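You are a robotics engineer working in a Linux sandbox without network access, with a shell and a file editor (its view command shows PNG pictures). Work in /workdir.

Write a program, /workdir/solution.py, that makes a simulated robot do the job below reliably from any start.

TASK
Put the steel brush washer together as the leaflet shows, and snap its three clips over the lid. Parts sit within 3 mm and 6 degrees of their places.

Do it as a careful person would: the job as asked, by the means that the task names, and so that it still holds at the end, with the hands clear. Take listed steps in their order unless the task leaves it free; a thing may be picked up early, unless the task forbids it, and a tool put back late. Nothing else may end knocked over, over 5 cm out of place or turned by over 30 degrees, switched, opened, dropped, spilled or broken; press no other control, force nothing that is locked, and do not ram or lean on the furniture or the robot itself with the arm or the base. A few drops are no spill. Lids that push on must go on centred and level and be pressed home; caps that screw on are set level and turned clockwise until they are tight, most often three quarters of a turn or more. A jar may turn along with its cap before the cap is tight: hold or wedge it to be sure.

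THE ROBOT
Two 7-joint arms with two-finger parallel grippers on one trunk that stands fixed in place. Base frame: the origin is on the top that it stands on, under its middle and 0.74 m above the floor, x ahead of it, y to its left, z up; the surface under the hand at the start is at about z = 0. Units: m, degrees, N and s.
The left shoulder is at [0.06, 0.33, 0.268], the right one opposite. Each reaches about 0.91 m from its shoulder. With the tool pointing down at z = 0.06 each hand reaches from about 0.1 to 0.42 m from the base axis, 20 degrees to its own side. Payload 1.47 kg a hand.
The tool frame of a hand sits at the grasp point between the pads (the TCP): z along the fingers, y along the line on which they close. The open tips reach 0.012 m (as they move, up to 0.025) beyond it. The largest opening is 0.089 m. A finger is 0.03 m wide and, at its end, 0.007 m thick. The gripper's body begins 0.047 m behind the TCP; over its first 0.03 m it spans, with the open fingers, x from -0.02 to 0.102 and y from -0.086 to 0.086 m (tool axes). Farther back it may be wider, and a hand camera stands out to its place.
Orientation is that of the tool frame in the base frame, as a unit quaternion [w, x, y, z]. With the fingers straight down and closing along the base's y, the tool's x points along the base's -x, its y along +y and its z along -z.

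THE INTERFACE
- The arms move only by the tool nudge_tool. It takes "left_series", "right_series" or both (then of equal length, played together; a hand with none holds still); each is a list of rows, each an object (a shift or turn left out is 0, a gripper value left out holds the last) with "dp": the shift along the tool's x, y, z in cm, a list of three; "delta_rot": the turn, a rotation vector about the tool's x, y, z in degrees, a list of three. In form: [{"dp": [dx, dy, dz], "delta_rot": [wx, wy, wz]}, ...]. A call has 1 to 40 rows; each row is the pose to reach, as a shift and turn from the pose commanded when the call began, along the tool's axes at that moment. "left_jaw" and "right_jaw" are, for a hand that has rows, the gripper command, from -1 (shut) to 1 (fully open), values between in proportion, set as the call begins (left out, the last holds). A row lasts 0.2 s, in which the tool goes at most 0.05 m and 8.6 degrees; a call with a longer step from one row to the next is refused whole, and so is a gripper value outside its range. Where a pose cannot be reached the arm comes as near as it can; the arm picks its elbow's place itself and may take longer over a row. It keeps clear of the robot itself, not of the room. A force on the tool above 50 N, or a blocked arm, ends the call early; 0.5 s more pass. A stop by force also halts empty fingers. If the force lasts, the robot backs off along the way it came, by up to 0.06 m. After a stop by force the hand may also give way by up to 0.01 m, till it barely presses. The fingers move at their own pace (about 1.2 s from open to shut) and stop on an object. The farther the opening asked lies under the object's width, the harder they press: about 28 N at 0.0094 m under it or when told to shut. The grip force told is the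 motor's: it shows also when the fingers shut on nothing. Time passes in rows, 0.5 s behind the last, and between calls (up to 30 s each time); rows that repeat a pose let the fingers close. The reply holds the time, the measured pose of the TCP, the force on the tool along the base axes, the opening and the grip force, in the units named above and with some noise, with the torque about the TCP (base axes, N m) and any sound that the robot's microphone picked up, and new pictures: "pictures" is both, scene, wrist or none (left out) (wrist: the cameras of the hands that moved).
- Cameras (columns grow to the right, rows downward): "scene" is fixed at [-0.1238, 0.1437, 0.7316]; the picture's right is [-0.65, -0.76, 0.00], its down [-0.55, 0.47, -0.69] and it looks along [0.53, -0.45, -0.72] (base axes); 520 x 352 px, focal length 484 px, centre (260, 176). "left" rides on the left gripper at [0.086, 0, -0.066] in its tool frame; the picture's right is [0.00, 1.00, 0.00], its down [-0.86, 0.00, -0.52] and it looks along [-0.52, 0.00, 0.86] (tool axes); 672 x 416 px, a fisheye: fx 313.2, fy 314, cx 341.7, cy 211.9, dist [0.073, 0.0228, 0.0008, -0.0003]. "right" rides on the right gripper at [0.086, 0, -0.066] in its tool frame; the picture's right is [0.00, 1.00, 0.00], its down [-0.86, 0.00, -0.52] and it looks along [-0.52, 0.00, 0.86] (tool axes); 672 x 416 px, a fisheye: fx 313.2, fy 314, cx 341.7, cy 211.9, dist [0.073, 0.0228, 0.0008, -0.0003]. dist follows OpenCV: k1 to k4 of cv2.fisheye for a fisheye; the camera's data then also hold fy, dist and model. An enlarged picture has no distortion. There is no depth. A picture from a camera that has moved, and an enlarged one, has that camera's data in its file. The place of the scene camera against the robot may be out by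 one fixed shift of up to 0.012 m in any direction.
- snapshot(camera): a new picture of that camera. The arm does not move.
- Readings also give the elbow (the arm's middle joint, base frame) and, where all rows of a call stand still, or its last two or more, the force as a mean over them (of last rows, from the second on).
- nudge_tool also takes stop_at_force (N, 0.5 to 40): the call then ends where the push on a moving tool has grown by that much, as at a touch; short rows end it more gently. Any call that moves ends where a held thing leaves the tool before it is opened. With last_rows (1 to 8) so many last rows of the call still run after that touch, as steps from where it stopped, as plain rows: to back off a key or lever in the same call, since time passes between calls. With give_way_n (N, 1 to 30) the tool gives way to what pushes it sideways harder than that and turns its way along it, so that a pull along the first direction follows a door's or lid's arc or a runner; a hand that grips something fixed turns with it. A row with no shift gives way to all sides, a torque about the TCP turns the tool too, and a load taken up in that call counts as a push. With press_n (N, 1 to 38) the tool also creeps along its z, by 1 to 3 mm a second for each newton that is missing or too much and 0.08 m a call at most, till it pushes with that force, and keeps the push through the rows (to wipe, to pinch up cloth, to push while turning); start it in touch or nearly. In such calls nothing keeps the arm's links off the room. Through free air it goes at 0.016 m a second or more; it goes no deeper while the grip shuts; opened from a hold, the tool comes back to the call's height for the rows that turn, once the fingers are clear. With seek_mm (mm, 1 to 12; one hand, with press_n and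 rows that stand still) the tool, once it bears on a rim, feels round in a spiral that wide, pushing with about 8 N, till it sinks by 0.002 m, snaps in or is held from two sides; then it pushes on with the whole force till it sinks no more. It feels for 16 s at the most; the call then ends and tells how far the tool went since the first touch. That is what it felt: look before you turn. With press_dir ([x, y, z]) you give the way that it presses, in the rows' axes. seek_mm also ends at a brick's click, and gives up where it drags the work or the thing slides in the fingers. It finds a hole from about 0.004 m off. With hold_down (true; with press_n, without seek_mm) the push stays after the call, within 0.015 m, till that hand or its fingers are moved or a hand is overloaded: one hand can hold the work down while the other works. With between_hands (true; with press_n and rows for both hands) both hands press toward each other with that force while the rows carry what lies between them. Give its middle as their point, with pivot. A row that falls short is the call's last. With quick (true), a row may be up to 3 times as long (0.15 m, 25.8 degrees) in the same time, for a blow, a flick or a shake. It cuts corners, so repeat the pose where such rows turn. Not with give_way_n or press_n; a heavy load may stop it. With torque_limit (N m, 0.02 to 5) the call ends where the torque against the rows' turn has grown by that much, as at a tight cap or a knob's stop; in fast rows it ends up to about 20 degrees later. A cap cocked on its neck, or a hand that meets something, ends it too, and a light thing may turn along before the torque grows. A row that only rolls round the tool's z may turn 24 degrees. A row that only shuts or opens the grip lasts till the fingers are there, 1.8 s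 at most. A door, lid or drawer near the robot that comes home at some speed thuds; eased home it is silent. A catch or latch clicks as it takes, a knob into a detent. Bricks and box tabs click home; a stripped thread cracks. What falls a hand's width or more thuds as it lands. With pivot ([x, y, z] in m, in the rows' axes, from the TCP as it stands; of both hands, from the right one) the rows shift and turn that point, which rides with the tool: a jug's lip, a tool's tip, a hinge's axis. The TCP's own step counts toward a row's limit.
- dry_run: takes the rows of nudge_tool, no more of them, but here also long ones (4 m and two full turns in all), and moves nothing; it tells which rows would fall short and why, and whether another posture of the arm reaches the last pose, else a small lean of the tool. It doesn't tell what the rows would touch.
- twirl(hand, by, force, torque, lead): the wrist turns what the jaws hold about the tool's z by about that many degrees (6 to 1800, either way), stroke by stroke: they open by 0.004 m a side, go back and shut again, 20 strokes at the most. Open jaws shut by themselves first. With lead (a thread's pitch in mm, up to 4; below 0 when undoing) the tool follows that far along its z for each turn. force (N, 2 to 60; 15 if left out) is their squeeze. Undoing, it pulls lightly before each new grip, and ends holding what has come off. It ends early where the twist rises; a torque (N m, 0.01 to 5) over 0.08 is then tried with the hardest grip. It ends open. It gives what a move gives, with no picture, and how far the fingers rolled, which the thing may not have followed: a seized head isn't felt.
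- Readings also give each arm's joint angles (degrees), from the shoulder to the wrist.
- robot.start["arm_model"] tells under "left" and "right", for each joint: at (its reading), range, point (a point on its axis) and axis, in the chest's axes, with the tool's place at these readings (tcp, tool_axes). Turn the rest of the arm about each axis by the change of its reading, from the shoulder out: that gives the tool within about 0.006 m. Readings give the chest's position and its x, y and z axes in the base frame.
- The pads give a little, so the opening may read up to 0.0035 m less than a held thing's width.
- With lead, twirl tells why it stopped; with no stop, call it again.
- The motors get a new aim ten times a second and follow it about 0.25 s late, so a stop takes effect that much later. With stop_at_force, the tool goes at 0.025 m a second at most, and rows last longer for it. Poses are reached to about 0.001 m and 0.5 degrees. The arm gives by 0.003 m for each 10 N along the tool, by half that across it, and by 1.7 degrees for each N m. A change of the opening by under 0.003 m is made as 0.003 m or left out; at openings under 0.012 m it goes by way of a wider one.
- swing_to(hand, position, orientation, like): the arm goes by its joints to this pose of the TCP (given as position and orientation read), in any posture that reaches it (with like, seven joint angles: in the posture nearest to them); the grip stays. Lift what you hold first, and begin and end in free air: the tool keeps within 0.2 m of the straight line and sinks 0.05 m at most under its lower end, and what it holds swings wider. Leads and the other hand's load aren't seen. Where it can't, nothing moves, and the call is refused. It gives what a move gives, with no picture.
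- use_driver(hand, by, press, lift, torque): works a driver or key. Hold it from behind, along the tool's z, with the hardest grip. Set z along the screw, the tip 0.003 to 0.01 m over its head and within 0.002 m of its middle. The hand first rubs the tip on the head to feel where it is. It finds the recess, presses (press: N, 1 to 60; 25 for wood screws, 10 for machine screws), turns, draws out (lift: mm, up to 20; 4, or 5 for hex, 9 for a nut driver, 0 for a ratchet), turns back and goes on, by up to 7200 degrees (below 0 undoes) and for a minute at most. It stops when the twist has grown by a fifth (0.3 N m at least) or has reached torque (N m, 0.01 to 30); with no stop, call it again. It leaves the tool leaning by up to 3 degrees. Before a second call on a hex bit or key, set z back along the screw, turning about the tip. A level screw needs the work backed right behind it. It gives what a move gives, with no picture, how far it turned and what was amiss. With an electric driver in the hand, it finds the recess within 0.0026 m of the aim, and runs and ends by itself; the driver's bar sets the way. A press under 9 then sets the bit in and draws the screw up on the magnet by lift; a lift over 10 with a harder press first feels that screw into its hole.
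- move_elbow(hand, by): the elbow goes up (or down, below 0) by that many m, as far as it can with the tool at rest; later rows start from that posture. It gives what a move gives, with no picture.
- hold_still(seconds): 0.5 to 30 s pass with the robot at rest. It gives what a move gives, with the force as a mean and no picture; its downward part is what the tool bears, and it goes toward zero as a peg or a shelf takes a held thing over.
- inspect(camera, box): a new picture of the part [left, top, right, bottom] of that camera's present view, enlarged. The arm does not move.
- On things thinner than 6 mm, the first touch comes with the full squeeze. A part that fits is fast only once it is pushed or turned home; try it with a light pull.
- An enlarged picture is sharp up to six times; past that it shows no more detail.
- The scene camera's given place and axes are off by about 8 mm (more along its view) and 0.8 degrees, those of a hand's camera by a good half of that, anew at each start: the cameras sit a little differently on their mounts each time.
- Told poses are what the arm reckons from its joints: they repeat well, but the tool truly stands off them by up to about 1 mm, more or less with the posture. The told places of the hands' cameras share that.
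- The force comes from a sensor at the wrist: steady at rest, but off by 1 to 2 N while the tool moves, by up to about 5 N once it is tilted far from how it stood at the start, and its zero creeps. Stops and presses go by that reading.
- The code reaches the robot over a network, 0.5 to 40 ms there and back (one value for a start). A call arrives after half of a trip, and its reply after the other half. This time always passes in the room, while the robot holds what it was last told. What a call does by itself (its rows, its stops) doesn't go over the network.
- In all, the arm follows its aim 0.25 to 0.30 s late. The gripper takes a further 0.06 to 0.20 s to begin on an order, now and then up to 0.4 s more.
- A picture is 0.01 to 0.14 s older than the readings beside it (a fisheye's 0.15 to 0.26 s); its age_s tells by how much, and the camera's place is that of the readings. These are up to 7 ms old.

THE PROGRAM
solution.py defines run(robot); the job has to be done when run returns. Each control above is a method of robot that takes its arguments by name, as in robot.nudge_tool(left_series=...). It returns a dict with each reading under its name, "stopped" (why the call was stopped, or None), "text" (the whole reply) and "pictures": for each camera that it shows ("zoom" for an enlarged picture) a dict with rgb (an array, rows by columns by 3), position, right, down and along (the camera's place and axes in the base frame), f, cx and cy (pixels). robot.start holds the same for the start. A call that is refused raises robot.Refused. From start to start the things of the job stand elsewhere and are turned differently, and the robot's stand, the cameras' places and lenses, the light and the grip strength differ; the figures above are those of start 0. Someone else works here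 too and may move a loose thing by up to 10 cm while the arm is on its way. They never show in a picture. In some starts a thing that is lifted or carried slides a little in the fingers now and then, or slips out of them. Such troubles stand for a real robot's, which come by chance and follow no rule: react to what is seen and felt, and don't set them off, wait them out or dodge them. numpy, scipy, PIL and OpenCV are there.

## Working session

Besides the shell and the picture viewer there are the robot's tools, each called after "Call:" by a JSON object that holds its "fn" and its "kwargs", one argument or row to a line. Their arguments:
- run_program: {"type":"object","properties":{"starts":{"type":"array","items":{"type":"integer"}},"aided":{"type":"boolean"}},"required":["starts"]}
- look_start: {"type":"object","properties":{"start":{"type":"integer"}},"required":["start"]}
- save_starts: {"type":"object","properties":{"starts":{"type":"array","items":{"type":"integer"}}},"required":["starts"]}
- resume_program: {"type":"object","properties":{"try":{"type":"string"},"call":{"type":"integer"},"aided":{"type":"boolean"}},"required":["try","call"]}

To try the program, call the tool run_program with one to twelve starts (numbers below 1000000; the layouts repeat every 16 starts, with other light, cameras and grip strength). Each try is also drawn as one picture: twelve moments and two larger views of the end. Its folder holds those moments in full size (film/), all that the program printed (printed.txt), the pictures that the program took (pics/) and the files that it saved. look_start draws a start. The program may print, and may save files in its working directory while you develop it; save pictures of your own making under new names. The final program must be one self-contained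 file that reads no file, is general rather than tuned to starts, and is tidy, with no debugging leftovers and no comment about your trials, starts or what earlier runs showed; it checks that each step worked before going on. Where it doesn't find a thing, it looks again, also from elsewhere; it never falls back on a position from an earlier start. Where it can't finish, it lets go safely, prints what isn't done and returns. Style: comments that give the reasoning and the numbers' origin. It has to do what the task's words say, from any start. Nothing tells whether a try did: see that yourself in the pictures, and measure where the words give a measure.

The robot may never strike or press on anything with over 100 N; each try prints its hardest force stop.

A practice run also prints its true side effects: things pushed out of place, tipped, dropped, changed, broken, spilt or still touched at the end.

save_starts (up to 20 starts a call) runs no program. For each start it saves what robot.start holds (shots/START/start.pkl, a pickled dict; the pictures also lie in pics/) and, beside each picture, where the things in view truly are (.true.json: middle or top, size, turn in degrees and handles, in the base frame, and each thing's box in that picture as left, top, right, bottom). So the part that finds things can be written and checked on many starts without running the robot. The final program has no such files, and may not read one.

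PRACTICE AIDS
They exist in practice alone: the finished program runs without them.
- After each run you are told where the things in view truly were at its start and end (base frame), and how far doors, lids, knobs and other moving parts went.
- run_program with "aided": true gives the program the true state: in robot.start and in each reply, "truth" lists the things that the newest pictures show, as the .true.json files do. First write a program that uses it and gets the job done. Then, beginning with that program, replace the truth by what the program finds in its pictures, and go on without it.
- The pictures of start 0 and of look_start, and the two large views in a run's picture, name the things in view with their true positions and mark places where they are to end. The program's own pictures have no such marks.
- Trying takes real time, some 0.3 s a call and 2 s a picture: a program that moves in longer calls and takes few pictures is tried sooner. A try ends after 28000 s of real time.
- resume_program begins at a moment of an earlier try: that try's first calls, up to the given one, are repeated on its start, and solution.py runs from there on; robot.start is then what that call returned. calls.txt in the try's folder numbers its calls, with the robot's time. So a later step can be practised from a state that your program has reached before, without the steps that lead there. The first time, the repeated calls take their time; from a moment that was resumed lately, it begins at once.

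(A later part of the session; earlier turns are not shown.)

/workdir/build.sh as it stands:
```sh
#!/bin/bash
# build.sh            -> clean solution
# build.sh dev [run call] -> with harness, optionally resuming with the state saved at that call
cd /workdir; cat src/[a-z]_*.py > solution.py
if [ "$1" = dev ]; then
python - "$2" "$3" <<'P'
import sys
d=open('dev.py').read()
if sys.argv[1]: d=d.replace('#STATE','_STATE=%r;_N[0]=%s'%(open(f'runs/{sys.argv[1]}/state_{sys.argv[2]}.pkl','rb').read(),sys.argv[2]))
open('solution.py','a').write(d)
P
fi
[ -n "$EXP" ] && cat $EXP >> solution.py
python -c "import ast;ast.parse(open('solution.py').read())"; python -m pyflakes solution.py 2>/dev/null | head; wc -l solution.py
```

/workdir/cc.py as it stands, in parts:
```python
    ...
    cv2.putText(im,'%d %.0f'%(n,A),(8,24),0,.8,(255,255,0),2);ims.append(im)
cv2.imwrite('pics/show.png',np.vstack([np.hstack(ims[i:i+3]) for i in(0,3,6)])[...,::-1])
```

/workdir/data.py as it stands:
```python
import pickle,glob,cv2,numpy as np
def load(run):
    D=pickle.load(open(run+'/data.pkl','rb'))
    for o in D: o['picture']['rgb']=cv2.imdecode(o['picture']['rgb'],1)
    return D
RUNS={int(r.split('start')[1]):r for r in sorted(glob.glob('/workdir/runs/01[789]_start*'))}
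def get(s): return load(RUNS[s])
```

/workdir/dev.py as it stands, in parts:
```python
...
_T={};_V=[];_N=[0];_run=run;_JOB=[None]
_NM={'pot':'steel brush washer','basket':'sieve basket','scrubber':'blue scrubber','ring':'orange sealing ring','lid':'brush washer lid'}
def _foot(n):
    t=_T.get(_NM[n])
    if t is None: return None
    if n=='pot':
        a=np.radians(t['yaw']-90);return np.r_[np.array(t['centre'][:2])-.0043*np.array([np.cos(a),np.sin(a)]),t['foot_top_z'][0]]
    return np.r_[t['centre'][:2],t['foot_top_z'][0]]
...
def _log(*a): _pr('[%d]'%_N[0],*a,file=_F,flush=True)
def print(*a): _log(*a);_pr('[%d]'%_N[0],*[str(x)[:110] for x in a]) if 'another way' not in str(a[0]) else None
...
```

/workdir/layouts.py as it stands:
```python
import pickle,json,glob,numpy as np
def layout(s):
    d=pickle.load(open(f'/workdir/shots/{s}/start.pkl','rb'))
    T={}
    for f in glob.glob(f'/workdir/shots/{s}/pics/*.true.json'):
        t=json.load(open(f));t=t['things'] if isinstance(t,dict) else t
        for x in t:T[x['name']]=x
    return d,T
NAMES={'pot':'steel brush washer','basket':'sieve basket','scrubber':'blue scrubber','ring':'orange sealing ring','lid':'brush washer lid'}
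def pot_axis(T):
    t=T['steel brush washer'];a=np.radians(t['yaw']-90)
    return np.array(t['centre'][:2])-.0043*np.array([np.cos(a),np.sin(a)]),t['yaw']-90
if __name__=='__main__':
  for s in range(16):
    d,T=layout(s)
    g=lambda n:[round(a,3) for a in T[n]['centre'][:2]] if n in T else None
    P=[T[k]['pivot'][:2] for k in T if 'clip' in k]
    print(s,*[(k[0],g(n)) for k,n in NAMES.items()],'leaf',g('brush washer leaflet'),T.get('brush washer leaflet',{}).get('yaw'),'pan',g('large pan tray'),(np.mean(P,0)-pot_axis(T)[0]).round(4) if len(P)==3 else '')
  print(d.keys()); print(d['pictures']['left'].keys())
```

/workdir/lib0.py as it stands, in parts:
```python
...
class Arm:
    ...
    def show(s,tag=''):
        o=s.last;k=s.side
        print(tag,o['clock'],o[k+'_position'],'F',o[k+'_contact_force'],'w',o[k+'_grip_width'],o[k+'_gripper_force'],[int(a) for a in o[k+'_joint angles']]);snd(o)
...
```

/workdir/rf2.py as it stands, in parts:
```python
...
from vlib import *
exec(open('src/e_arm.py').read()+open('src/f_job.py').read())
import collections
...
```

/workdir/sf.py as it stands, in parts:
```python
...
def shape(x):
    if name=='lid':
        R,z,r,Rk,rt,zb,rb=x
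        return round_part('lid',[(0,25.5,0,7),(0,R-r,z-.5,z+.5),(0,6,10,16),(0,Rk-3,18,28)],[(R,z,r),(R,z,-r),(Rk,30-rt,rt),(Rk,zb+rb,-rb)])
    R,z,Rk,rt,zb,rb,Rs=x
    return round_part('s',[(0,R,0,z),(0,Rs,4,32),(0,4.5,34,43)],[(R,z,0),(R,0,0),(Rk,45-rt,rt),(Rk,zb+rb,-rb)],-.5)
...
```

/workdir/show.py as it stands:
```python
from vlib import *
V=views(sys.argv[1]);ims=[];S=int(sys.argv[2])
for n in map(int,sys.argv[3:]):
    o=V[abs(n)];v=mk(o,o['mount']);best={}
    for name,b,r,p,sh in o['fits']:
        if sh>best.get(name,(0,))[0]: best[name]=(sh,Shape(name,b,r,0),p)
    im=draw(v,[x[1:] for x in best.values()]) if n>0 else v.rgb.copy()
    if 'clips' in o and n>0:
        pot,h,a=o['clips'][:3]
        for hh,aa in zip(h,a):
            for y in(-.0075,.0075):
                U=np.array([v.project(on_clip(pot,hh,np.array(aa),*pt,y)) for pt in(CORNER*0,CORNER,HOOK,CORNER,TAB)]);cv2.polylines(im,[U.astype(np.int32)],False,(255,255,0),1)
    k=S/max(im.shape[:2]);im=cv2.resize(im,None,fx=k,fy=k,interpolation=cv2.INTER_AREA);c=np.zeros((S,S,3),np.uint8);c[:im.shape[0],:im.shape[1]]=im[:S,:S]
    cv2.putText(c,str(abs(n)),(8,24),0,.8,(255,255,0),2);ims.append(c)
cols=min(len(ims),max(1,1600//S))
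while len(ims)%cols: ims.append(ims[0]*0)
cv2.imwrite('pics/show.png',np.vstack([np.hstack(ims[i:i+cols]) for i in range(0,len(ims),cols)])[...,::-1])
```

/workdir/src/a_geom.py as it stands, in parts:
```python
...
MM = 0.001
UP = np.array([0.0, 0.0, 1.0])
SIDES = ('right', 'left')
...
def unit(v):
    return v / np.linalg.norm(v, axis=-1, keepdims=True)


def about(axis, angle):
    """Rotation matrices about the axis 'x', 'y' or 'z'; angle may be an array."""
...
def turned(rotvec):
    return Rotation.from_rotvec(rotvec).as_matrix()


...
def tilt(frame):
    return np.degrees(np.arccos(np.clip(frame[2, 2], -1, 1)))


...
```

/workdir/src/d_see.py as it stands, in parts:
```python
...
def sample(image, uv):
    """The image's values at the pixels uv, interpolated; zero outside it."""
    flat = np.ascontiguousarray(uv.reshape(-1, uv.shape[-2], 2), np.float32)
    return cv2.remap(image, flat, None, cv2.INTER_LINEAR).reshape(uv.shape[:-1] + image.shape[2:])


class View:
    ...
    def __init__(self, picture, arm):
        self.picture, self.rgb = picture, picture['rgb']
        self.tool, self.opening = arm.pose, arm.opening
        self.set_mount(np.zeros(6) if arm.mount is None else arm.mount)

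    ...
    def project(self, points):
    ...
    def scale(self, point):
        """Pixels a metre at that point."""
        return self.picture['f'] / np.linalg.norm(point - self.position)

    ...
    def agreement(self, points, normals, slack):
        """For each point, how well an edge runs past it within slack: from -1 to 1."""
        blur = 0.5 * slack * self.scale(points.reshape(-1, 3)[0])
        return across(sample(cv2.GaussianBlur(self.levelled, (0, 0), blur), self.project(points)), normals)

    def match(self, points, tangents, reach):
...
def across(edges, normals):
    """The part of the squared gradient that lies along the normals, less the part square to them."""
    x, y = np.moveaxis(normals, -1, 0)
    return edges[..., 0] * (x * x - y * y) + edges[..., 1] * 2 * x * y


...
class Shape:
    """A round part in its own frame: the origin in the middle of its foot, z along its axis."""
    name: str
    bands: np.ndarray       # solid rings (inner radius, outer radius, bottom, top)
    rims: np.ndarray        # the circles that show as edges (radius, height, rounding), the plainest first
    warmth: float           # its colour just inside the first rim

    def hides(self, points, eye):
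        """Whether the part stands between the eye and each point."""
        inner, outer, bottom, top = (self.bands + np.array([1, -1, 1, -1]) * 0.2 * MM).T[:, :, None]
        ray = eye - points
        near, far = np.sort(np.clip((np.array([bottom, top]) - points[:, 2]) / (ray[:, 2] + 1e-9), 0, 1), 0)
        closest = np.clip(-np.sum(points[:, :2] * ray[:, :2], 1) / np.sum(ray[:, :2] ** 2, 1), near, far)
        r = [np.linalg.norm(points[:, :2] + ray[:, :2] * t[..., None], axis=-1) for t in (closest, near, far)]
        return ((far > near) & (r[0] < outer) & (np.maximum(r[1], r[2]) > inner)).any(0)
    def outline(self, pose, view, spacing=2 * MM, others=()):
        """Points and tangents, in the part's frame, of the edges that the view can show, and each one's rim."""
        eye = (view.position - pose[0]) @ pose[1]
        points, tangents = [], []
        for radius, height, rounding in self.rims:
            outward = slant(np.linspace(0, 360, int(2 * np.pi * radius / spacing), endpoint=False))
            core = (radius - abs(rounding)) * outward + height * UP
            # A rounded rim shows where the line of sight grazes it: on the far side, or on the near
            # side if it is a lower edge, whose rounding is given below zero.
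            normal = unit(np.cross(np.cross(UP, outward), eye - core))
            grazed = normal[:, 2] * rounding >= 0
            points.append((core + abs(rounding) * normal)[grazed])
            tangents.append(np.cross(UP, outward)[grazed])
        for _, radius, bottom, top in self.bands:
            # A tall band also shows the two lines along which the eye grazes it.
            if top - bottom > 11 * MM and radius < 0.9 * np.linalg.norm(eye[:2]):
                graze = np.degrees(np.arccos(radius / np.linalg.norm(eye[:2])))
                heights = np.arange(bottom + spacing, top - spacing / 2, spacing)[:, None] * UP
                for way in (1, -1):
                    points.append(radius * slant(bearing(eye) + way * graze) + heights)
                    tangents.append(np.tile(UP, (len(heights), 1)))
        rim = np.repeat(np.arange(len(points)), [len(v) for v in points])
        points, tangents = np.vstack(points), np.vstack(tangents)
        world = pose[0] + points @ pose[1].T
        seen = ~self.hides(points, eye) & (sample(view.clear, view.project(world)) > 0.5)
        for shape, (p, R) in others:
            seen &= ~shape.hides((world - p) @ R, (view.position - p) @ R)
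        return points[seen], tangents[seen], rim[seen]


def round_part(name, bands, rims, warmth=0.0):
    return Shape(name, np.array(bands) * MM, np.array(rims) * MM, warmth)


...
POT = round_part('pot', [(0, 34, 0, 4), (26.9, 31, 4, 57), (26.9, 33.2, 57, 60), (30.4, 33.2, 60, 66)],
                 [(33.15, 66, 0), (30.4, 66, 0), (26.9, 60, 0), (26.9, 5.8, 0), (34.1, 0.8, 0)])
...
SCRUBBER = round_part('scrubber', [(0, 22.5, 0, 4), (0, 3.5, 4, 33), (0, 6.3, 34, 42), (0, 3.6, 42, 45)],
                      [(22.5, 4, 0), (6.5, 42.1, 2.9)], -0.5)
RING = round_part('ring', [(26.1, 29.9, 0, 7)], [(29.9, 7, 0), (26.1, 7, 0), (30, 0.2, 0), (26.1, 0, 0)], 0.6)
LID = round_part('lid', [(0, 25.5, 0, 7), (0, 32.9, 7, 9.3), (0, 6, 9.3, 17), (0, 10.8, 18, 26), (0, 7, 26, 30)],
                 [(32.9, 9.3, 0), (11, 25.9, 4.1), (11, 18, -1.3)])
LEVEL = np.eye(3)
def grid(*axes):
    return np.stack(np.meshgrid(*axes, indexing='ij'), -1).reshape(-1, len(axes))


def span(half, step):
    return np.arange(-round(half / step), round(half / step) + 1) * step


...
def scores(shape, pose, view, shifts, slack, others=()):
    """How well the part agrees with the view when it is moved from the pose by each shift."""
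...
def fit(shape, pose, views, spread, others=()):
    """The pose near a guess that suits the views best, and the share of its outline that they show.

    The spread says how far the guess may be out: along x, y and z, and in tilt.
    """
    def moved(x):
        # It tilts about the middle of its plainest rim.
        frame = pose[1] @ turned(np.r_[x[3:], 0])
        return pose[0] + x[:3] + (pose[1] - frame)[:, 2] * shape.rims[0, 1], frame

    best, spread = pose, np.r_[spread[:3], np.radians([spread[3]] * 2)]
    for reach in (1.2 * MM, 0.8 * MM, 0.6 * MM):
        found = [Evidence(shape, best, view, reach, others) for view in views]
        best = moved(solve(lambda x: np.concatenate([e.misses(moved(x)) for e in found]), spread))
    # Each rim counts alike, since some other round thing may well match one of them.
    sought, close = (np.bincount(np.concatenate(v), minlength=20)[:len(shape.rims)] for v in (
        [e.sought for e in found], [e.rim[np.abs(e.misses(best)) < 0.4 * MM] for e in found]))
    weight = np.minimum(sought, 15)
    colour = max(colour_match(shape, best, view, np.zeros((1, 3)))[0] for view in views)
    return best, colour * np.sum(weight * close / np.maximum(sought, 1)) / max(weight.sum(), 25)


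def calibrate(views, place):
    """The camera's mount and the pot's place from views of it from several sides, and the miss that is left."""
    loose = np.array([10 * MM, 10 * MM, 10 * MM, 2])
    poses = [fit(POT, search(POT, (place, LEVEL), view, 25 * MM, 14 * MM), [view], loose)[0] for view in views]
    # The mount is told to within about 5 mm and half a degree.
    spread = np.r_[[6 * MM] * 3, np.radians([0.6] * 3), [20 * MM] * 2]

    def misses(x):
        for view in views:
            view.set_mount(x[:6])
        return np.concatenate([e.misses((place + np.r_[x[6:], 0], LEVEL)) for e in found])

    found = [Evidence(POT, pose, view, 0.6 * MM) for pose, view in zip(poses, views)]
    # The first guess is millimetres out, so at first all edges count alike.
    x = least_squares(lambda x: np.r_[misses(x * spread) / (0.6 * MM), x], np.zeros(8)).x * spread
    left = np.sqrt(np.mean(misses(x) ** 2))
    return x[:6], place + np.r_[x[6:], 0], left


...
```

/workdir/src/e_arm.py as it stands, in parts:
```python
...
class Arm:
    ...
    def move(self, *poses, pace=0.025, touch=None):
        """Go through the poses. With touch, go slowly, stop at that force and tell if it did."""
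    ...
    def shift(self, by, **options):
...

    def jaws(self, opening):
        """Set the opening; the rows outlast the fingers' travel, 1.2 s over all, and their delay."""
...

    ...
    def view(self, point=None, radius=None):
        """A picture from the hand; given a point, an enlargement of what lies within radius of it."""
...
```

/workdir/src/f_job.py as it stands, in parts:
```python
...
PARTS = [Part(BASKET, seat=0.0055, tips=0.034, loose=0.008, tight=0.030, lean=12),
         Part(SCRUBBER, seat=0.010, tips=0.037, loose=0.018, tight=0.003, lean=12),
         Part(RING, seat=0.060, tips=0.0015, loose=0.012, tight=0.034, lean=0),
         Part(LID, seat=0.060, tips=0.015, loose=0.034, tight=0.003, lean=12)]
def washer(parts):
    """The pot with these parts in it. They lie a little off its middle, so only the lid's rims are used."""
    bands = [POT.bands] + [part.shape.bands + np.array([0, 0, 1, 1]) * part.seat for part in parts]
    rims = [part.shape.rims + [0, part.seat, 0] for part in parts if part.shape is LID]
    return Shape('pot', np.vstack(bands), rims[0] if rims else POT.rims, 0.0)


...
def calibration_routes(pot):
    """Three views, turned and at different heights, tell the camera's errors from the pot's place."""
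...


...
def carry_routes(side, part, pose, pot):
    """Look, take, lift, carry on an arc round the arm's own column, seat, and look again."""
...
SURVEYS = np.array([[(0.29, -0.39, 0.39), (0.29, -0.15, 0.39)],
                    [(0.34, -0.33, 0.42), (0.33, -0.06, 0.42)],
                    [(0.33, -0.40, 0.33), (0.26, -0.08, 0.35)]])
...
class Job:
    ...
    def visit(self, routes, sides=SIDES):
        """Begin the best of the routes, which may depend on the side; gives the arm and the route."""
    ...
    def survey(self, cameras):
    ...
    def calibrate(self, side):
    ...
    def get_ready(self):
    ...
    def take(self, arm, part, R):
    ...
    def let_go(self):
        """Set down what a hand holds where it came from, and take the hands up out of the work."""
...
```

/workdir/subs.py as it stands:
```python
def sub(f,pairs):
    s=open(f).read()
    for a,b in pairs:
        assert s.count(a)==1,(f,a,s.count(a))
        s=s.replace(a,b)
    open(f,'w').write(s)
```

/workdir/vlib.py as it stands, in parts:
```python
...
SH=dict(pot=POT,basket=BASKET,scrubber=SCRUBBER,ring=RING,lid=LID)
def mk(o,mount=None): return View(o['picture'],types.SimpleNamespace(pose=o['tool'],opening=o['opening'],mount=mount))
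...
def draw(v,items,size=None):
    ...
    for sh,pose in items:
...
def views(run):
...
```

View /workdir/runs/030_start8/film.png

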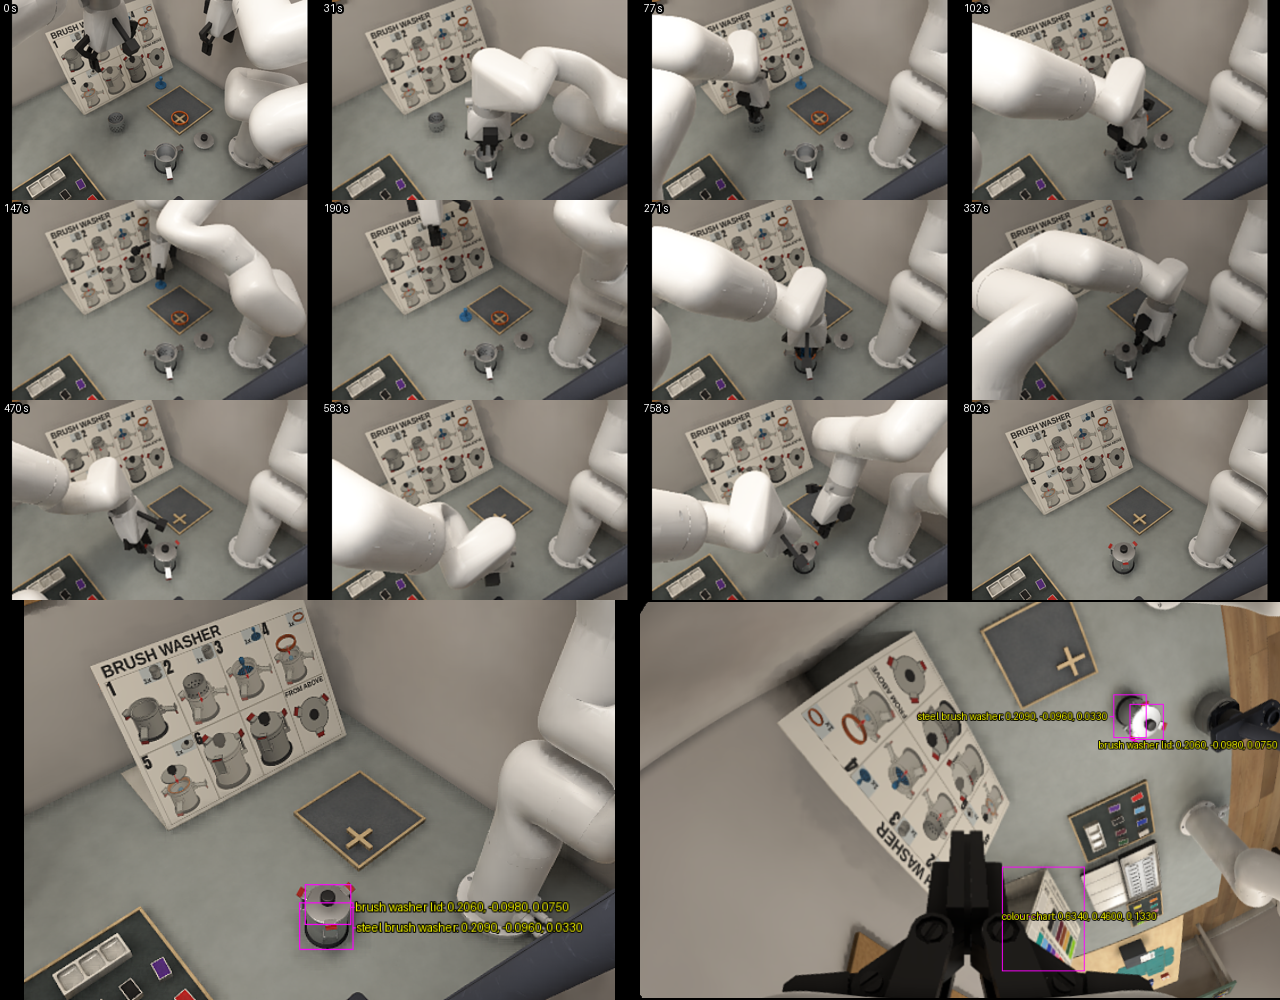

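```bash
cd /workdir
cat > x_drop.py <<'E'

def _work(s):
    s.get_ready()
    s.place['pot']=_foot('pot')*[1,1,0],LEVEL
    for side in SIDES: s.calibrate(side)
    rng=np.random.default_rng(int(abs(_foot('pot')[0]*1e3)+abs(_foot('pot')[1]*1e4)))
    def true(n): return _T[_NM[n]]
    for part in PARTS:
        n=part.shape.name
        try:
            for p2 in PARTS: s.place[p2.shape.name]=np.r_[true(p2.shape.name)['centre'][:2],true(p2.shape.name)['foot_top_z'][0]],LEVEL
            arm,route=s.visit(lambda side: carry_routes(side,part,s.place[n],s.pot))
            s.take(arm,part,route.poses[0][1])
            arm.move(*route.poses[4:6])
            d=rng.uniform(.018,.055);way=unit((route.poses[5][0]-route.poses[6][0])*[1,1,0]);way=about('z',rng.uniform(-50,50))@way
            arm.move((route.poses[6][0]+way*d,route.poses[6][1]))
            arm.load=None
            arm.jaws(part.loose if part.loose<part.tight else .034)
            s.robot.hold_still(seconds=3)
            arm.shift(UP*.07)
        except Stuck as e:
            print('trouble',e);d=0
            for a in s.arms.values(): a.load=None
            s.let_go()
        arm.jaws(.012)
        arm.view();s.robot.snapshot(camera='scene')
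        t=true(n);print('DROP',n,'d %.0f'%(d*1e3),'tilt',t.get('tilt'),'rel',((np.array(t['centre'])-s.pot)*1e3).round(),t['foot_top_z'])
        c=np.array(t['centre']);s.place[n]=c*[1,1,0],LEVEL
        try:
            arm,route=s.visit(calibration_routes(c*[1,1,0]))
            for pose in route.poses:
                arm.move(pose)
                for v in (arm.view(),arm.view(c,.075)): v.rec['drop']=n;v.rec['truth']=dict(_T);v.rec['pot']=s.pot
        except Stuck as e: print('no look',e)
    for v in s.survey(SURVEYS[0]): v.rec['drop']='all';v.rec['truth']=dict(_T)
    _log(true('basket'),true('lid'))
Job.work=_work
E
EXP=x_drop.py ./build.sh dev
```

```text
1692 solution.py
```

Call:
{"fn": "run_program", "kwargs": {
  "starts": [9,10,11,12],
  "aided": true
}}

```text
start 9: the program ran to its end; ended at 283 s after 198 calls; force stops 0; side effects: none; picture: runs/031_start9/film.png
truly, at the start (base frame, m): steel brush washer middle [0.345, -0.106, 0.033], turned -30.0 degrees; sieve basket middle [0.221, -0.051, 0.025], turned 7.0 degrees; blue scrubber middle [0.251, -0.25, 0.029], turned 98.0 degrees; orange sealing ring middle [0.179, -0.26, 0.018], turned -77.0 degrees; brush washer lid middle [0.418, -0.308, 0.015], turned -23.0 degrees; second toggle clip middle [0.402, -0.104, 0.033], turned to 115.0 degrees (shut 0.0, open 115.0); third toggle clip middle [0.319, -0.056, 0.033], turned to 115.0 degrees (shut 0.0, open 115.0); first toggle clip middle [0.319, -0.151, 0.033], turned to 115.0 degrees (shut 0.0, open 115.0); draining tray middle [0.227, -0.29, 0.007], turned -77.0 degrees; brush washer leaflet middle [0.59, -0.185, 0.133], turned -94.0 degrees; violet watercolour pan middle [0.307, 0.127, 0.012], turned -96.0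 degrees; scarlet watercolour pan middle [0.243, 0.126, 0.012], turned -85.0 degrees; black watercolour pan middle [0.307, 0.175, 0.012], turned -87.0 degrees; three well mixing dish middle [0.377, 0.197, 0.014], turned -90.0 degrees; sky watercolour pan middle [0.243, 0.172, 0.012], turned -96.0 degrees; large pan tray middle [0.315, 0.197, 0.005], turned -90.0 degrees
truly, at the end (base frame, m): 
truly, parts that move: second toggle clip turns from 0 (shut) to 115 (open) degrees: 115 at the start, 115 to 115 on the way, 115 at the end; third toggle clip turns from 0 (shut) to 115 (open) degrees: 115 at the start, 115 to 115 on the way, 115 at the end; first toggle clip turns from 0 (shut) to 115 (open) degrees: 115 at the start, 115 to 115 on the way, 115 at the end
[57] DROP basket d 19 tilt 41 rel [ 6. -2. 76.] [0.033, 0.119]
[92] DROP scrubber d 49 tilt 0 rel [  -8. -106.   23.] [0.0, 0.045]
[134] DROP ring d 52 tilt 0 rel [-41. -31.  87.] [0.083, 0.091]
[168] trouble the lid has slipped from the fingers
[173] DROP lid d 0 tilt 0 rel [  71. -204.   15.] [0.0, 0.03]
[198] Not done: the basket is not in; the scrubber is not in; the ring is not in; the lid is not in; a clip is open

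start 10: the program ran to its end; ended at 296 s after 207 calls; force stops 0; side effects: none; picture: runs/031_start10/film.png
truly, at the start (base frame, m): steel brush washer middle [0.284, -0.08, 0.033], turned -105.0 degrees; sieve basket middle [0.328, -0.173, 0.025], turned -96.0 degrees; blue scrubber middle [0.211, -0.259, 0.023], turned 85.0 degrees; orange sealing ring middle [0.311, -0.333, 0.018], turned -92.0 degrees; brush washer lid middle [0.147, -0.489, 0.015], turned -58.0 degrees; third toggle clip middle [0.326, -0.042, 0.033], turned to 115.0 degrees (shut 0.0, open 115.0); second toggle clip middle [0.301, -0.134, 0.033], turned to 115.0 degrees (shut 0.0, open 115.0); draining tray middle [0.35, -0.374, 0.007], turned -92.0 degrees; first toggle clip middle [0.234, -0.066, 0.033], turned to 115.0 degrees (shut 0.0, open 115.0); violet watercolour pan middle [0.307, 0.027, 0.012], turned -96.0 degrees; brush washer leaflet middle [0.585, -0.248, 0.133], turned -95.0 degrees; three well mixing dish middle [0.377, 0.097, 0.014], turned -90.0 degrees; black watercolour pan middle [0.307, 0.076, 0.012], turned -87.0 degrees; scarlet watercolour pan middle [0.243, 0.027, 0.012], turned -85.0 degrees; large pan tray middle [0.315, 0.097, 0.005], turned -90.0 degrees; sky watercolour pan middle [0.243, 0.073, 0.012], turned -96.0 degrees
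truly, at the end (base frame, m): steel brush washer middle [0.281, -0.079, 0.033], turned -111.0 degrees; sieve basket middle [0.281, -0.074, 0.076], turned -107.0 degrees; blue scrubber middle [0.229, -0.331, 0.023], turned 101.0 degrees; orange sealing ring middle [0.275, -0.134, 0.027], turned -105.0 degrees; brush washer lid middle [0.387, -0.166, 0.017], turned 61.0 degrees; colour chart middle [0.634, 0.36, 0.133], turned -90.0 degrees; brush washer leaflet middle [0.585, -0.248, 0.133], turned -95.0 degrees
truly, parts that move: third toggle clip turns from 0 (shut) to 115 (open) degrees: 115 at the start, 115 to 115 on the way, 115 at the end; second toggle clip turns from 0 (shut) to 115 (open) degrees: 115 at the start, 115 to 115 on the way, 115 at the end; first toggle clip turns from 0 (shut) to 115 (open) degrees: 115 at the start, 115 to 115 on the way, 115 at the end
[57] DROP basket d 20 tilt 45 rel [-3.  4. 77.] [0.034, 0.12]
[92] DROP scrubber d 39 tilt 0 rel [ -58. -251.   23.] [0.0, 0.045]
[131] DROP ring d 39 tilt 61 rel [-12. -54.  27.] [-0.008, 0.063]
[180] DROP lid d 51 tilt 140 rel [100. -86.  17.] [-0.02, 0.054]
[207] Not done: the basket is not in; the scrubber is not in; the ring is not in; the lid is not in; a clip is open

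start 11: the program ran to its end; ended at 313 s after 214 calls; force stops 0; side effects: none; picture: runs/031_start11/film.png
truly, at the start (base frame, m): steel brush washer middle [0.26, -0.083, 0.033], turned 157.0 degrees; sieve basket middle [0.412, -0.382, 0.025], turned -43.0 degrees; blue scrubber middle [0.127, -0.493, 0.023], turned -116.0 degrees; orange sealing ring middle [0.245, -0.355, 0.018], turned -90.0 degrees; brush washer lid middle [0.309, -0.215, 0.015], turned -73.0 degrees; brush washer leaflet middle [0.564, -0.365, 0.133], turned -90.0 degrees; first toggle clip middle [0.281, -0.035, 0.033], turned to 115.0 degrees (shut 0.0, open 115.0); third toggle clip middle [0.292, -0.13, 0.033], turned to 115.0 degrees (shut 0.0, open 115.0); three well mixing dish middle [0.327, 0.097, 0.014], turned -90.0 degrees; violet watercolour pan middle [0.257, 0.027, 0.012], turned -96.0 degrees; draining tray middle [0.285, -0.395, 0.007], turned -90.0 degrees; second toggle clip middle [0.204, -0.092, 0.033], turned to 115.0 degrees (shut 0.0, open 115.0); black watercolour pan middle [0.257, 0.075, 0.012], turned -87.0 degrees; large pan tray middle [0.265, 0.097, 0.005], turned -90.0 degrees; maroon watercolour pan middle [0.257, 0.121, 0.012], turned -92.0 degrees; scarlet watercolour pan middle [0.193, 0.026, 0.012], turned -85.0 degrees
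truly, at the end (base frame, m): 
truly, parts that move: first toggle clip turns from 0 (shut) to 115 (open) degrees: 115 at the start, 115 to 115 on the way, 115 at the end; third toggle clip turns from 0 (shut) to 115 (open) degrees: 115 at the start, 115 to 115 on the way, 115 at the end; second toggle clip turns from 0 (shut) to 115 (open) degrees: 115 at the start, 115 to 115 on the way, 115 at the end
[62] DROP basket d 49 tilt 0 rel [62.  8. 25.] [0.0, 0.05]
[109] DROP scrubber d 21 tilt 0 rel [ 1.  5. 29.] [0.006, 0.051]
[145] DROP ring d 39 tilt 0 rel [ -5. -39.  87.] [0.083, 0.091]
[181] DROP lid d 20 tilt 0 rel [  50. -129.   15.] [0.0, 0.03]
[214] Not done: the basket is not in; the scrubber is not in; the ring is not in; the lid is not in; a clip is open

start 12: the program ran to its end; ended at 309 s after 214 calls; force stops 0; side effects: none; picture: runs/031_start12/film.png
truly, at the start (base frame, m): steel brush washer middle [0.258, -0.183, 0.033], turned 121.0 degrees; sieve basket middle [0.451, -0.179, 0.025], turned 141.0 degrees; blue scrubber middle [0.365, -0.2, 0.023], turned 100.0 degrees; orange sealing ring middle [0.343, -0.364, 0.018], turned -95.0 degrees; brush washer lid middle [0.178, -0.432, 0.015], turned -24.0 degrees; first toggle clip middle [0.303, -0.156, 0.033], turned to 115.0 degrees (shut 0.0, open 115.0); draining tray middle [0.379, -0.407, 0.007], turned -95.0 degrees; violet watercolour pan middle [0.307, 0.027, 0.012], turned -96.0 degrees; three well mixing dish middle [0.377, 0.097, 0.014], turned -90.0 degrees; black watercolour pan middle [0.307, 0.075, 0.012], turned -87.0 degrees; scarlet watercolour pan middle [0.243, 0.026, 0.012], turned -85.0 degrees; third toggle clip middle [0.257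, -0.24, 0.033], turned to 115.0 degrees (shut 0.0, open 115.0); second toggle clip middle [0.208, -0.158, 0.033], turned to 115.0 degrees (shut 0.0, open 115.0); large pan tray middle [0.315, 0.097, 0.005], turned -90.0 degrees; maroon watercolour pan middle [0.307, 0.121, 0.012], turned -92.0 degrees; sky watercolour pan middle [0.243, 0.072, 0.012], turned -96.0 degrees
truly, at the end (base frame, m): steel brush washer middle [0.258, -0.183, 0.033], turned 120.0 degrees; sieve basket middle [0.318, -0.284, 0.026], turned -47.0 degrees; blue scrubber middle [0.362, -0.229, 0.023], turned 64.0 degrees; orange sealing ring middle [0.304, -0.229, 0.024], turned 160.0 degrees; brush washer lid middle [0.327, -0.228, 0.017], turned 48.0 degrees; colour chart middle [0.634, 0.36, 0.133], turned -90.0 degrees
truly, parts that move: first toggle clip turns from 0 (shut) to 115 (open) degrees: 115 at the start, 115 to 115 on the way, 115 at the end; third toggle clip turns from 0 (shut) to 115 (open) degrees: 115 at the start, 115 to 115 on the way, 115 at the end; second toggle clip turns from 0 (shut) to 115 (open) degrees: 115 at the start, 115 to 115 on the way, 115 at the end
[59] DROP basket d 35 tilt 90 rel [ 43. -87.  26.] [-0.009, 0.061]
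[94] DROP scrubber d 39 tilt 0 rel [ 87. -30.  23.] [0.0, 0.045]
[137] DROP ring d 19 tilt 47 rel [  1. -27.  63.] [0.03, 0.096]
[186] DROP lid d 32 tilt 139 rel [ 71. -43.  17.] [-0.023, 0.058]
[214] Not done: the basket is not in; the scrubber is not in; the ring is not in; the lid is not in; a clip is open
```

```bash
cd /workdir && cat > dropshow.py <<'E'
from vlib import *
rows=[]
for run in sys.argv[1:]:
    V=views(run)
    for name in ('basket','scrubber','ring','lid'):
        z=[o for o in V.values() if o.get('drop')==name and 'dist' not in o['picture']]
        ims=[]
        for o in z[:2]:
            im=cv2.resize(o['picture']['rgb'],(200,200),interpolation=cv2.INTER_AREA) if o['picture']['rgb'].shape[0]==o['picture']['rgb'].shape[1] else cv2.resize(o['picture']['rgb'],(200,200),interpolation=cv2.INTER_AREA)
            cv2.putText(im,'%s %d'%(run[-2:],o['n']),(4,14),0,.45,(255,255,0),1);ims.append(im)
        while len(ims)<2: ims.append(np.zeros((200,200,3),np.uint8))
        rows.append(np.hstack(ims))
cv2.imwrite('pics/show.png',np.vstack([np.hstack(rows[i:i+4]) for i in range(0,len(rows),4)])[...,::-1])
E
python dropshow.py 031_start9 031_start10 031_start11 031_start12; tail -3 runs/031_start12/log.txt | cut -c1-900
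```

```text
[212] {'name': 'sieve basket', 'centre': [0.318, -0.284, 0.026], 'size': [0.052, 0.052, 0.05], 'yaw': -47.0, 'tilt': 90, 'foot_top_z': [-0.011, 0.062]} {'name': 'brush washer lid', 'centre': [0.327, -0.228, 0.017], 'size': [0.066, 0.066, 0.03], 'yaw': 48.0, 'tilt': 139, 'foot_top_z': [-0.023, 0.058]}
[214] Not done: the basket is not in; the scrubber is not in; the ring is not in; the lid is not in; a clip is open by 115 degrees; a clip is open by 115 degrees; a clip is open by 115 degrees
[214] cpu 44
```

View /workdir/pics/show.png

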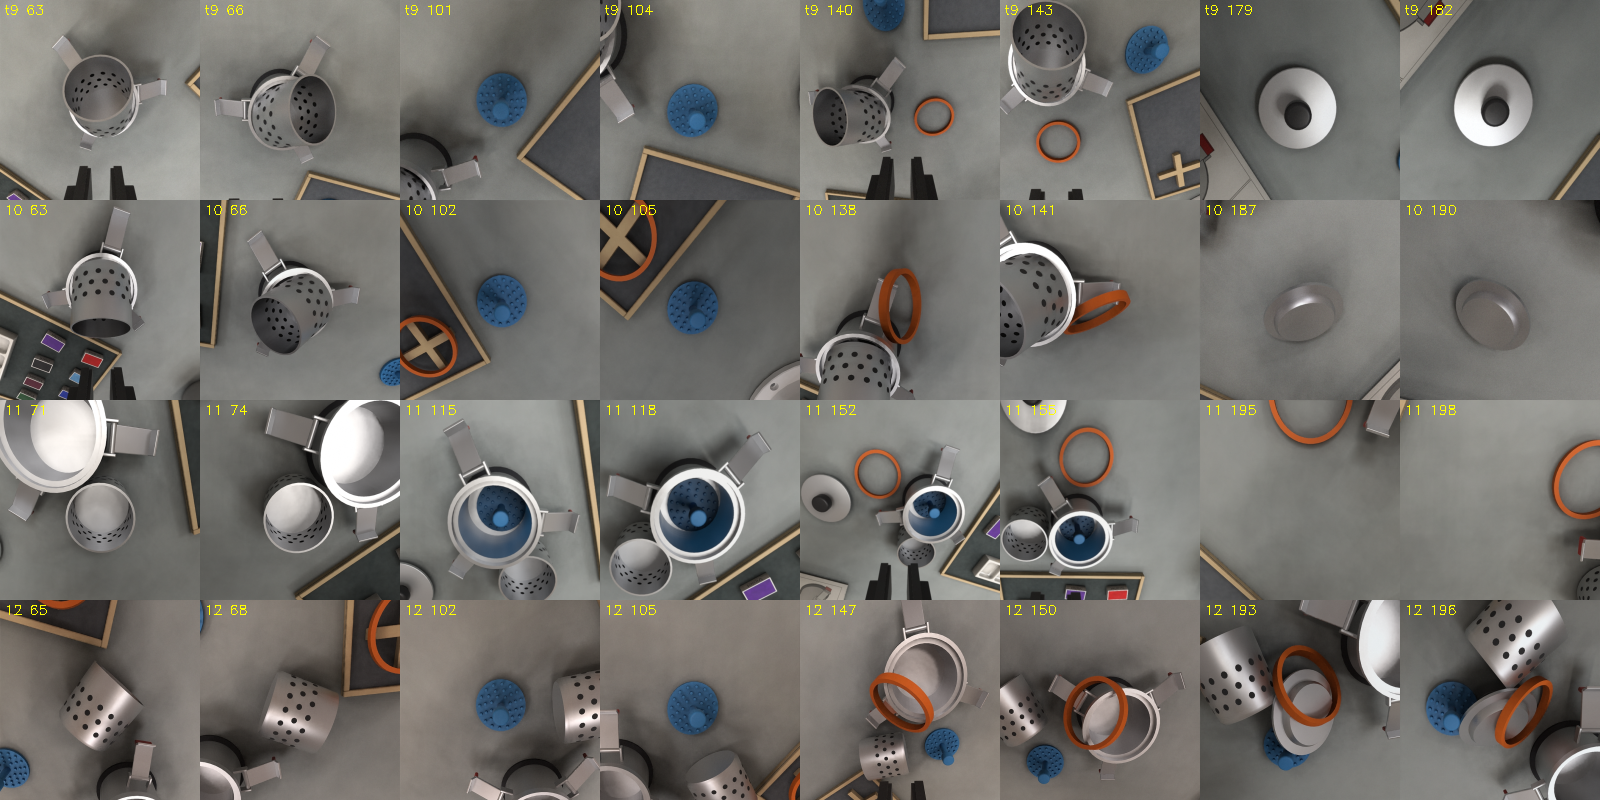

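```bash
cd /workdir && python - <<'P'
from vlib import *
ims=[]
for run in ('031_start10','031_start12'):
    V=views(run);z=[o for o in V.values() if o.get('drop')=='all']
    ims.append(np.hstack([o['picture']['rgb'] for o in z]))
V=views('031_start10');V2=views('031_start12')
z=[cv2.resize(V[n]['picture']['rgb'],(448,448),interpolation=cv2.INTER_AREA) for n in (187,190,193)]
print([(n,o.get('drop')) for n,o in V.items() if o.get('drop')=='lid'],V[187]['picture']['rgb'].shape)
ims.append(np.hstack(z))
cv2.imwrite('pics/show.png',np.vstack(ims)[...,::-1])
P
```

```text
[(186, 'lid'), (187, 'lid'), (189, 'lid'), (190, 'lid'), (192, 'lid'), (193, 'lid')] (672, 672, 3)
```

View /workdir/pics/show.png

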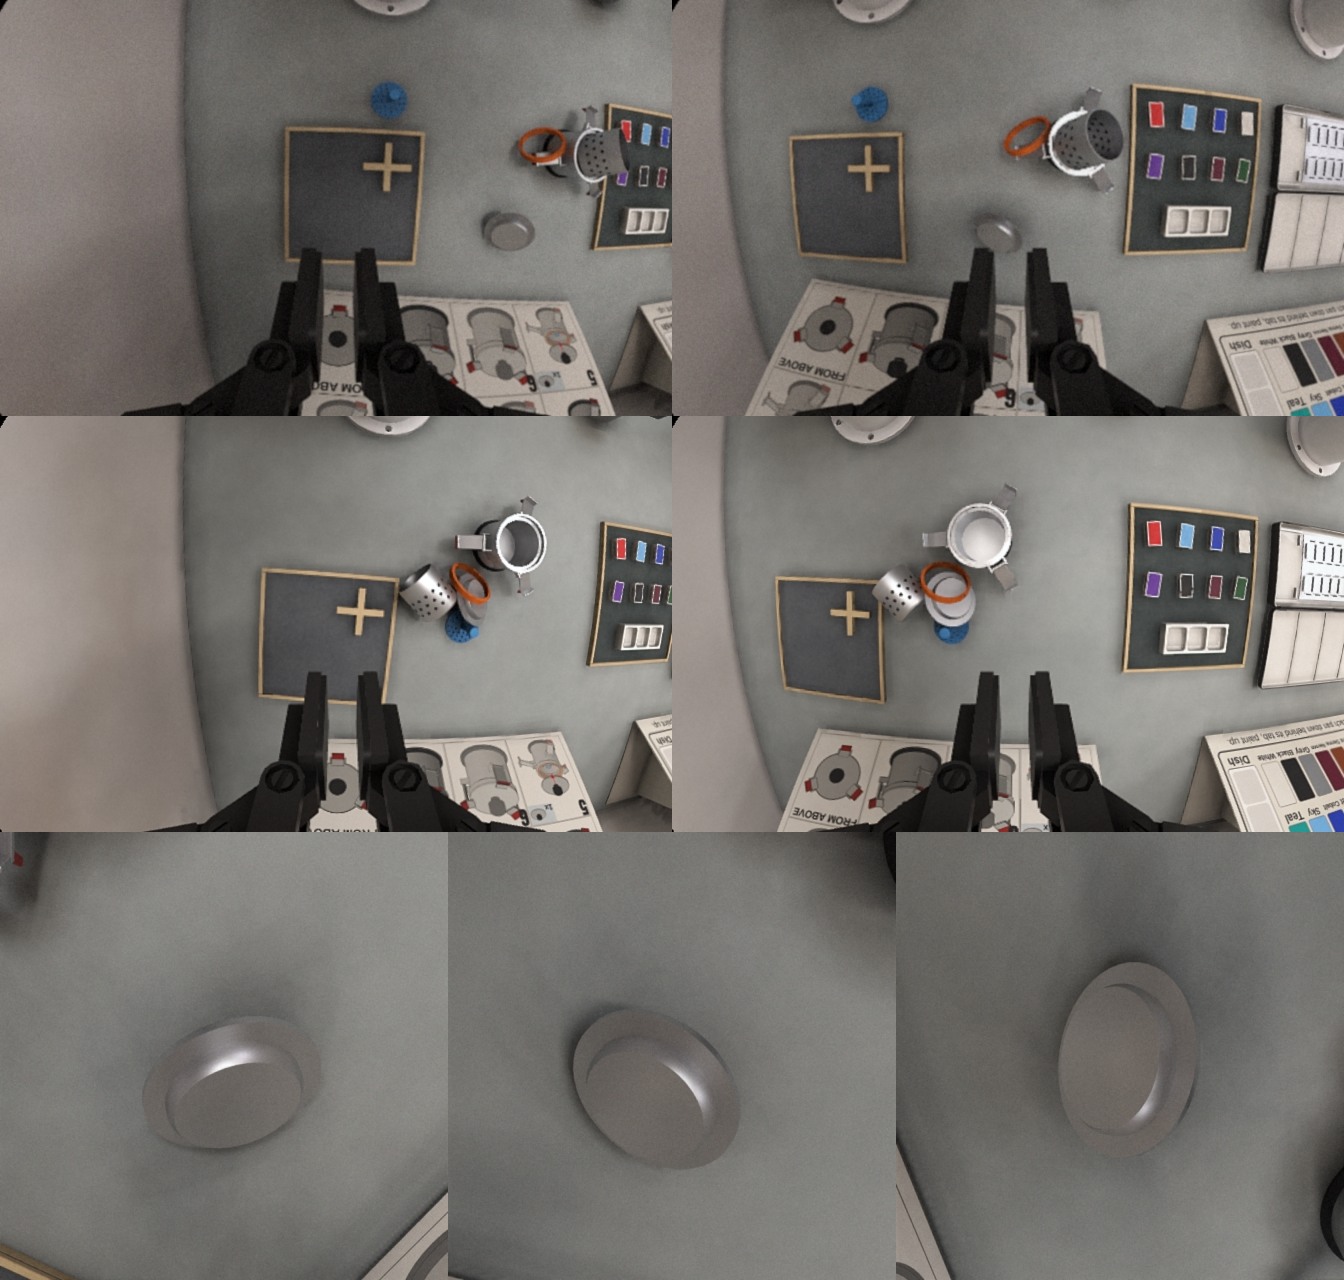

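```bash
cd /workdir && cp -r src bak/src_031
python - <<'P'
from subs import sub
sub('src/d_see.py',[
("""        self.tool, self.opening = arm.pose, arm.opening
""","""        self.tool, self.opening, self.blurred = arm.pose, arm.opening, {}
"""),
("""        blur = 0.5 * slack * self.scale(points.reshape(-1, 3)[0])
        return across(sample(cv2.GaussianBlur(self.levelled, (0, 0), blur), self.project(points)), normals)
""","""        blur = round(0.5 * slack * self.scale(points.reshape(-1, 3)[0]), 1)
        if blur not in self.blurred:
            self.blurred[blur] = cv2.GaussianBlur(self.levelled, (0, 0), blur)
        return across(sample(self.blurred[blur], self.project(points)), normals)
"""),
("""    warmth: float           # its colour just inside the first rim
""","""    under: np.ndarray       # those that show from below
    warmth: float           # its colour just inside the first rim

    @property
    def middle(self):
        return UP * self.bands[:, 3].max() / 2

    def depth(self, frame):
        \"\"\"How far it reaches below its origin when it is turned to this frame.\"\"\"
        return np.max(self.bands[:, 1:2] * np.hypot(*frame[2, :2]) - self.bands[:, 2:] * frame[2, 2])
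"""),
("""        for radius, height, rounding in self.rims:
""","""        for radius, height, rounding in self.rims if eye[2] > 0 else self.under:
"""),
("""            # A rounded rim shows where the line of sight grazes it: on the far side, or on the near
            # side if it is a lower edge, whose rounding is given below zero.
            normal = unit(np.cross(np.cross(UP, outward), eye - core))
""","""            # A rounded rim shows where the line of sight grazes it; a lower edge's rounding is below zero.
            normal = unit(np.cross(np.cross(UP, outward), eye - core)) * np.sign(eye[2] - height)
"""),
("""        for _, radius, bottom, top in self.bands:
            # A tall band""","""        rims = len(points)
        for _, radius, bottom, top in self.bands:
            # A tall band"""),
("""        rim = np.repeat(np.arange(len(points)), [len(v) for v in points])
""","""        rim = np.repeat((np.arange(len(points)) + 1) * (np.arange(len(points)) < rims), [len(v) for v in points])
"""),
("and each one's rim.","and each one's rim, if any."),
("""def round_part(name, bands, rims, warmth=0.0):
    return Shape(name, np.array(bands) * MM, np.array(rims) * MM, warmth)
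""","""def round_part(name, bands, rims, under=None, warmth=0.0):
    return Shape(name, np.array(bands) * MM, np.array(rims) * MM, np.array(under or rims) * MM, warmth)
"""),
("[(22.5, 4, 0), (6.5, 42.1, 2.9)], -0.5)","[(22.5, 4, 0), (6.5, 42.1, 2.9)], [(22.5, 0, 0), (6.5, 42.1, 2.9)], warmth=-0.5)"),
("(26.1, 0, 0)], 0.6)","(26.1, 0, 0)], warmth=0.6)"),
("(11, 18, -1.3)])","(11, 18, -1.3)], [(32.9, 7, 0), (25.5, 0, 0), (11, 25.9, 4.1)])"),
("minlength=20)[:len(shape.rims)] for","minlength=9)[1:] for"),
("""def calibrate(views, place):""",'''def tipped(shape, pose, turn):
    """The pose after a turn about the part's middle, given in its own frame."""
    frame = pose[1] @ turned(turn)
    return pose[0] + (pose[1] - frame) @ shape.middle, frame


def recognise(shape, views, near, highest, others=()):
    """Like fit, for a part that may lie any way up within 4 cm of a point, and up to so high off the table."""
    def best(poses, shifts, slack):
        score = np.array([sum(scores(shape, pose, view, shifts, slack) for view in views) for pose in poses])
        k, shift = np.unravel_index(score.argmax(), score.shape)
        return score.max(), (poses[k][0] + shifts[shift], poses[k][1])

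    found, box = [], grid(span(0.04, 4 * MM), span(0.04, 4 * MM), np.arange(0, highest, 4 * MM))
    # The ring is the same both ways up.
    for lean in range(0, 91 if shape is RING else 181, 10):
        for heading in np.linspace(0, 360, 1 + int(35 * np.sin(np.radians(lean))), endpoint=False):
            frame = about('z', heading) @ about('y', lean)
            foot = np.r_[(near - frame @ shape.middle)[:2], shape.depth(frame)]
            found.append(best([(foot, frame)], box, 3.5 * MM))
    for keep, step in ((30, 2 * MM), (12, 1.2 * MM), (6, 0.6 * MM)):
        turns, cube = grid([-1, 0, 1], [-1, 0, 1], [0]) * step / 0.025, grid(*[span(2 * step, step)] * 3)
        found = [best([tipped(shape, pose, turn) for turn in turns], cube, step)
                 for _, pose in sorted(found, key=lambda pair: -pair[0])[:keep]]
    return max((fit(shape, pose, views, [3 * MM, 3 * MM, 3 * MM, 4], others) for _, pose in found), key=lambda pair: pair[1])


def calibrate(views, place):'''),
])
sub('src/f_job.py',[("return Shape('pot', np.vstack(bands), rims[0] if rims else POT.rims, 0.0)","return Shape('pot', np.vstack(bands), rims[0] if rims else POT.rims, POT.under, 0.0)")])
sub('show.py',[("Shape(name,b,r,0)","Shape(name,b,r,SH[name].under,0)")])
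P
cat > t_rec.py <<'E'
from vlib import *
np.set_printoptions(precision=1,suppress=True,linewidth=200)
ims=[];rng=np.random.default_rng(1)
for run in sys.argv[2:]:
    V=views(run)
    for name in ('basket','scrubber','ring','lid'):
        z=[o for o in V.values() if o.get('drop')==name and 'dist' not in o['picture']]
        if not z: continue
        vs=[mk(o,o['mount']) for o in z];t=z[-1]['truth'][NAMES[name]];c=np.array(t['centre']);pot=z[0]['pot']
        t0=time.time();sh=SH[name]
        pose,share=recognise(sh,vs,c+rng.uniform(-.015,.015,3),.075 if np.linalg.norm((c-pot)[:2])<.1 else .02,[(POT,(pot,LEVEL))])
        print(run,name,'share %.2f'%share,'tilt %.0f true %s'%(tilt(pose[1]),t.get('tilt')),'err',(pose[0]+pose[1]@sh.middle-c)*1e3,'low %.1f'%((pose[0][2]-sh.depth(pose[1]))*1e3),'%.0f s'%(time.time()-t0),flush=True)
        ims.append(np.hstack([draw(v,[(sh,pose)],(260,260)) for v in vs]))
while len(ims)%2: ims.append(ims[0]*0)
cv2.imwrite(sys.argv[1],np.vstack([np.hstack(ims[i:i+2]) for i in range(0,len(ims),2)])[...,::-1])
E
export OMP_NUM_THREADS=1 OPENBLAS_NUM_THREADS=1; python t_rec.py pics/r1.png 031_start9 031_start10 > /tmp/r1.txt 2>&1 & python t_rec.py pics/r2.png 031_start11 031_start12; wait; cat /tmp/r1.txt
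```

```text
031_start11 basket share 0.80 tilt 1 true 0 err [ 0.6  0.  -0.2] low -0.1 32 s
031_start11 scrubber share 0.75 tilt 0 true 0 err [-0.2 -0.7 -0.3] low 6.1 19 s
031_start11 ring share 0.77 tilt 1 true 0 err [ -0.9 -33.8 -84.2] low -1.1 17 s
031_start11 lid share 0.42 tilt 133 true 0 err [-55.6  54.3  -6.1] low -11.3 10 s
031_start12 basket share 0.37 tilt 79 true 90 err [11.1 -9.6  7.6] low 3.1 29 s
031_start12 scrubber share 0.82 tilt 1 true 0 err [ 0.6 -0.5  0.1] low 0.2 17 s
031_start12 ring share 0.88 tilt 47 true 47 err [-0.3 -0.4  0.2] low 38.9 17 s
031_start12 lid share 0.46 tilt 139 true 139 err [ 0.5 -0.   0.5] low 0.4 22 s
031_start9 basket share 0.66 tilt 41 true 41 err [ 0.2 -0.5  0.4] low 40.6 30 s
031_start9 scrubber share 0.86 tilt 0 true 0 err [ 1.1 -0.4 -0.6] low -0.3 7 s
031_start9 ring share 0.20 tilt 16 true 0 err [-37.7  39.6 -51.5] low 23.9 20 s
031_start9 lid share 0.87 tilt 1 true 0 err [ 2.3 -1.8 -0.6] low -0.8 9 s
031_start10 basket share 0.50 tilt 45 true 45 err [-0.1  1.1 -0.4] low 40.6 28 s
031_start10 scrubber share 0.72 tilt 1 true 0 err [-0.2  0.6 -0.1] low 0.1 8 s
031_start10 ring share 0.88 tilt 61 true 61 err [-0.6  0.6 -0.9] low -1.7 18 s
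031_start10 lid share 0.40 tilt 142 true 140 err [-0.1  0.1  0.1] low 0.9 9 s
```

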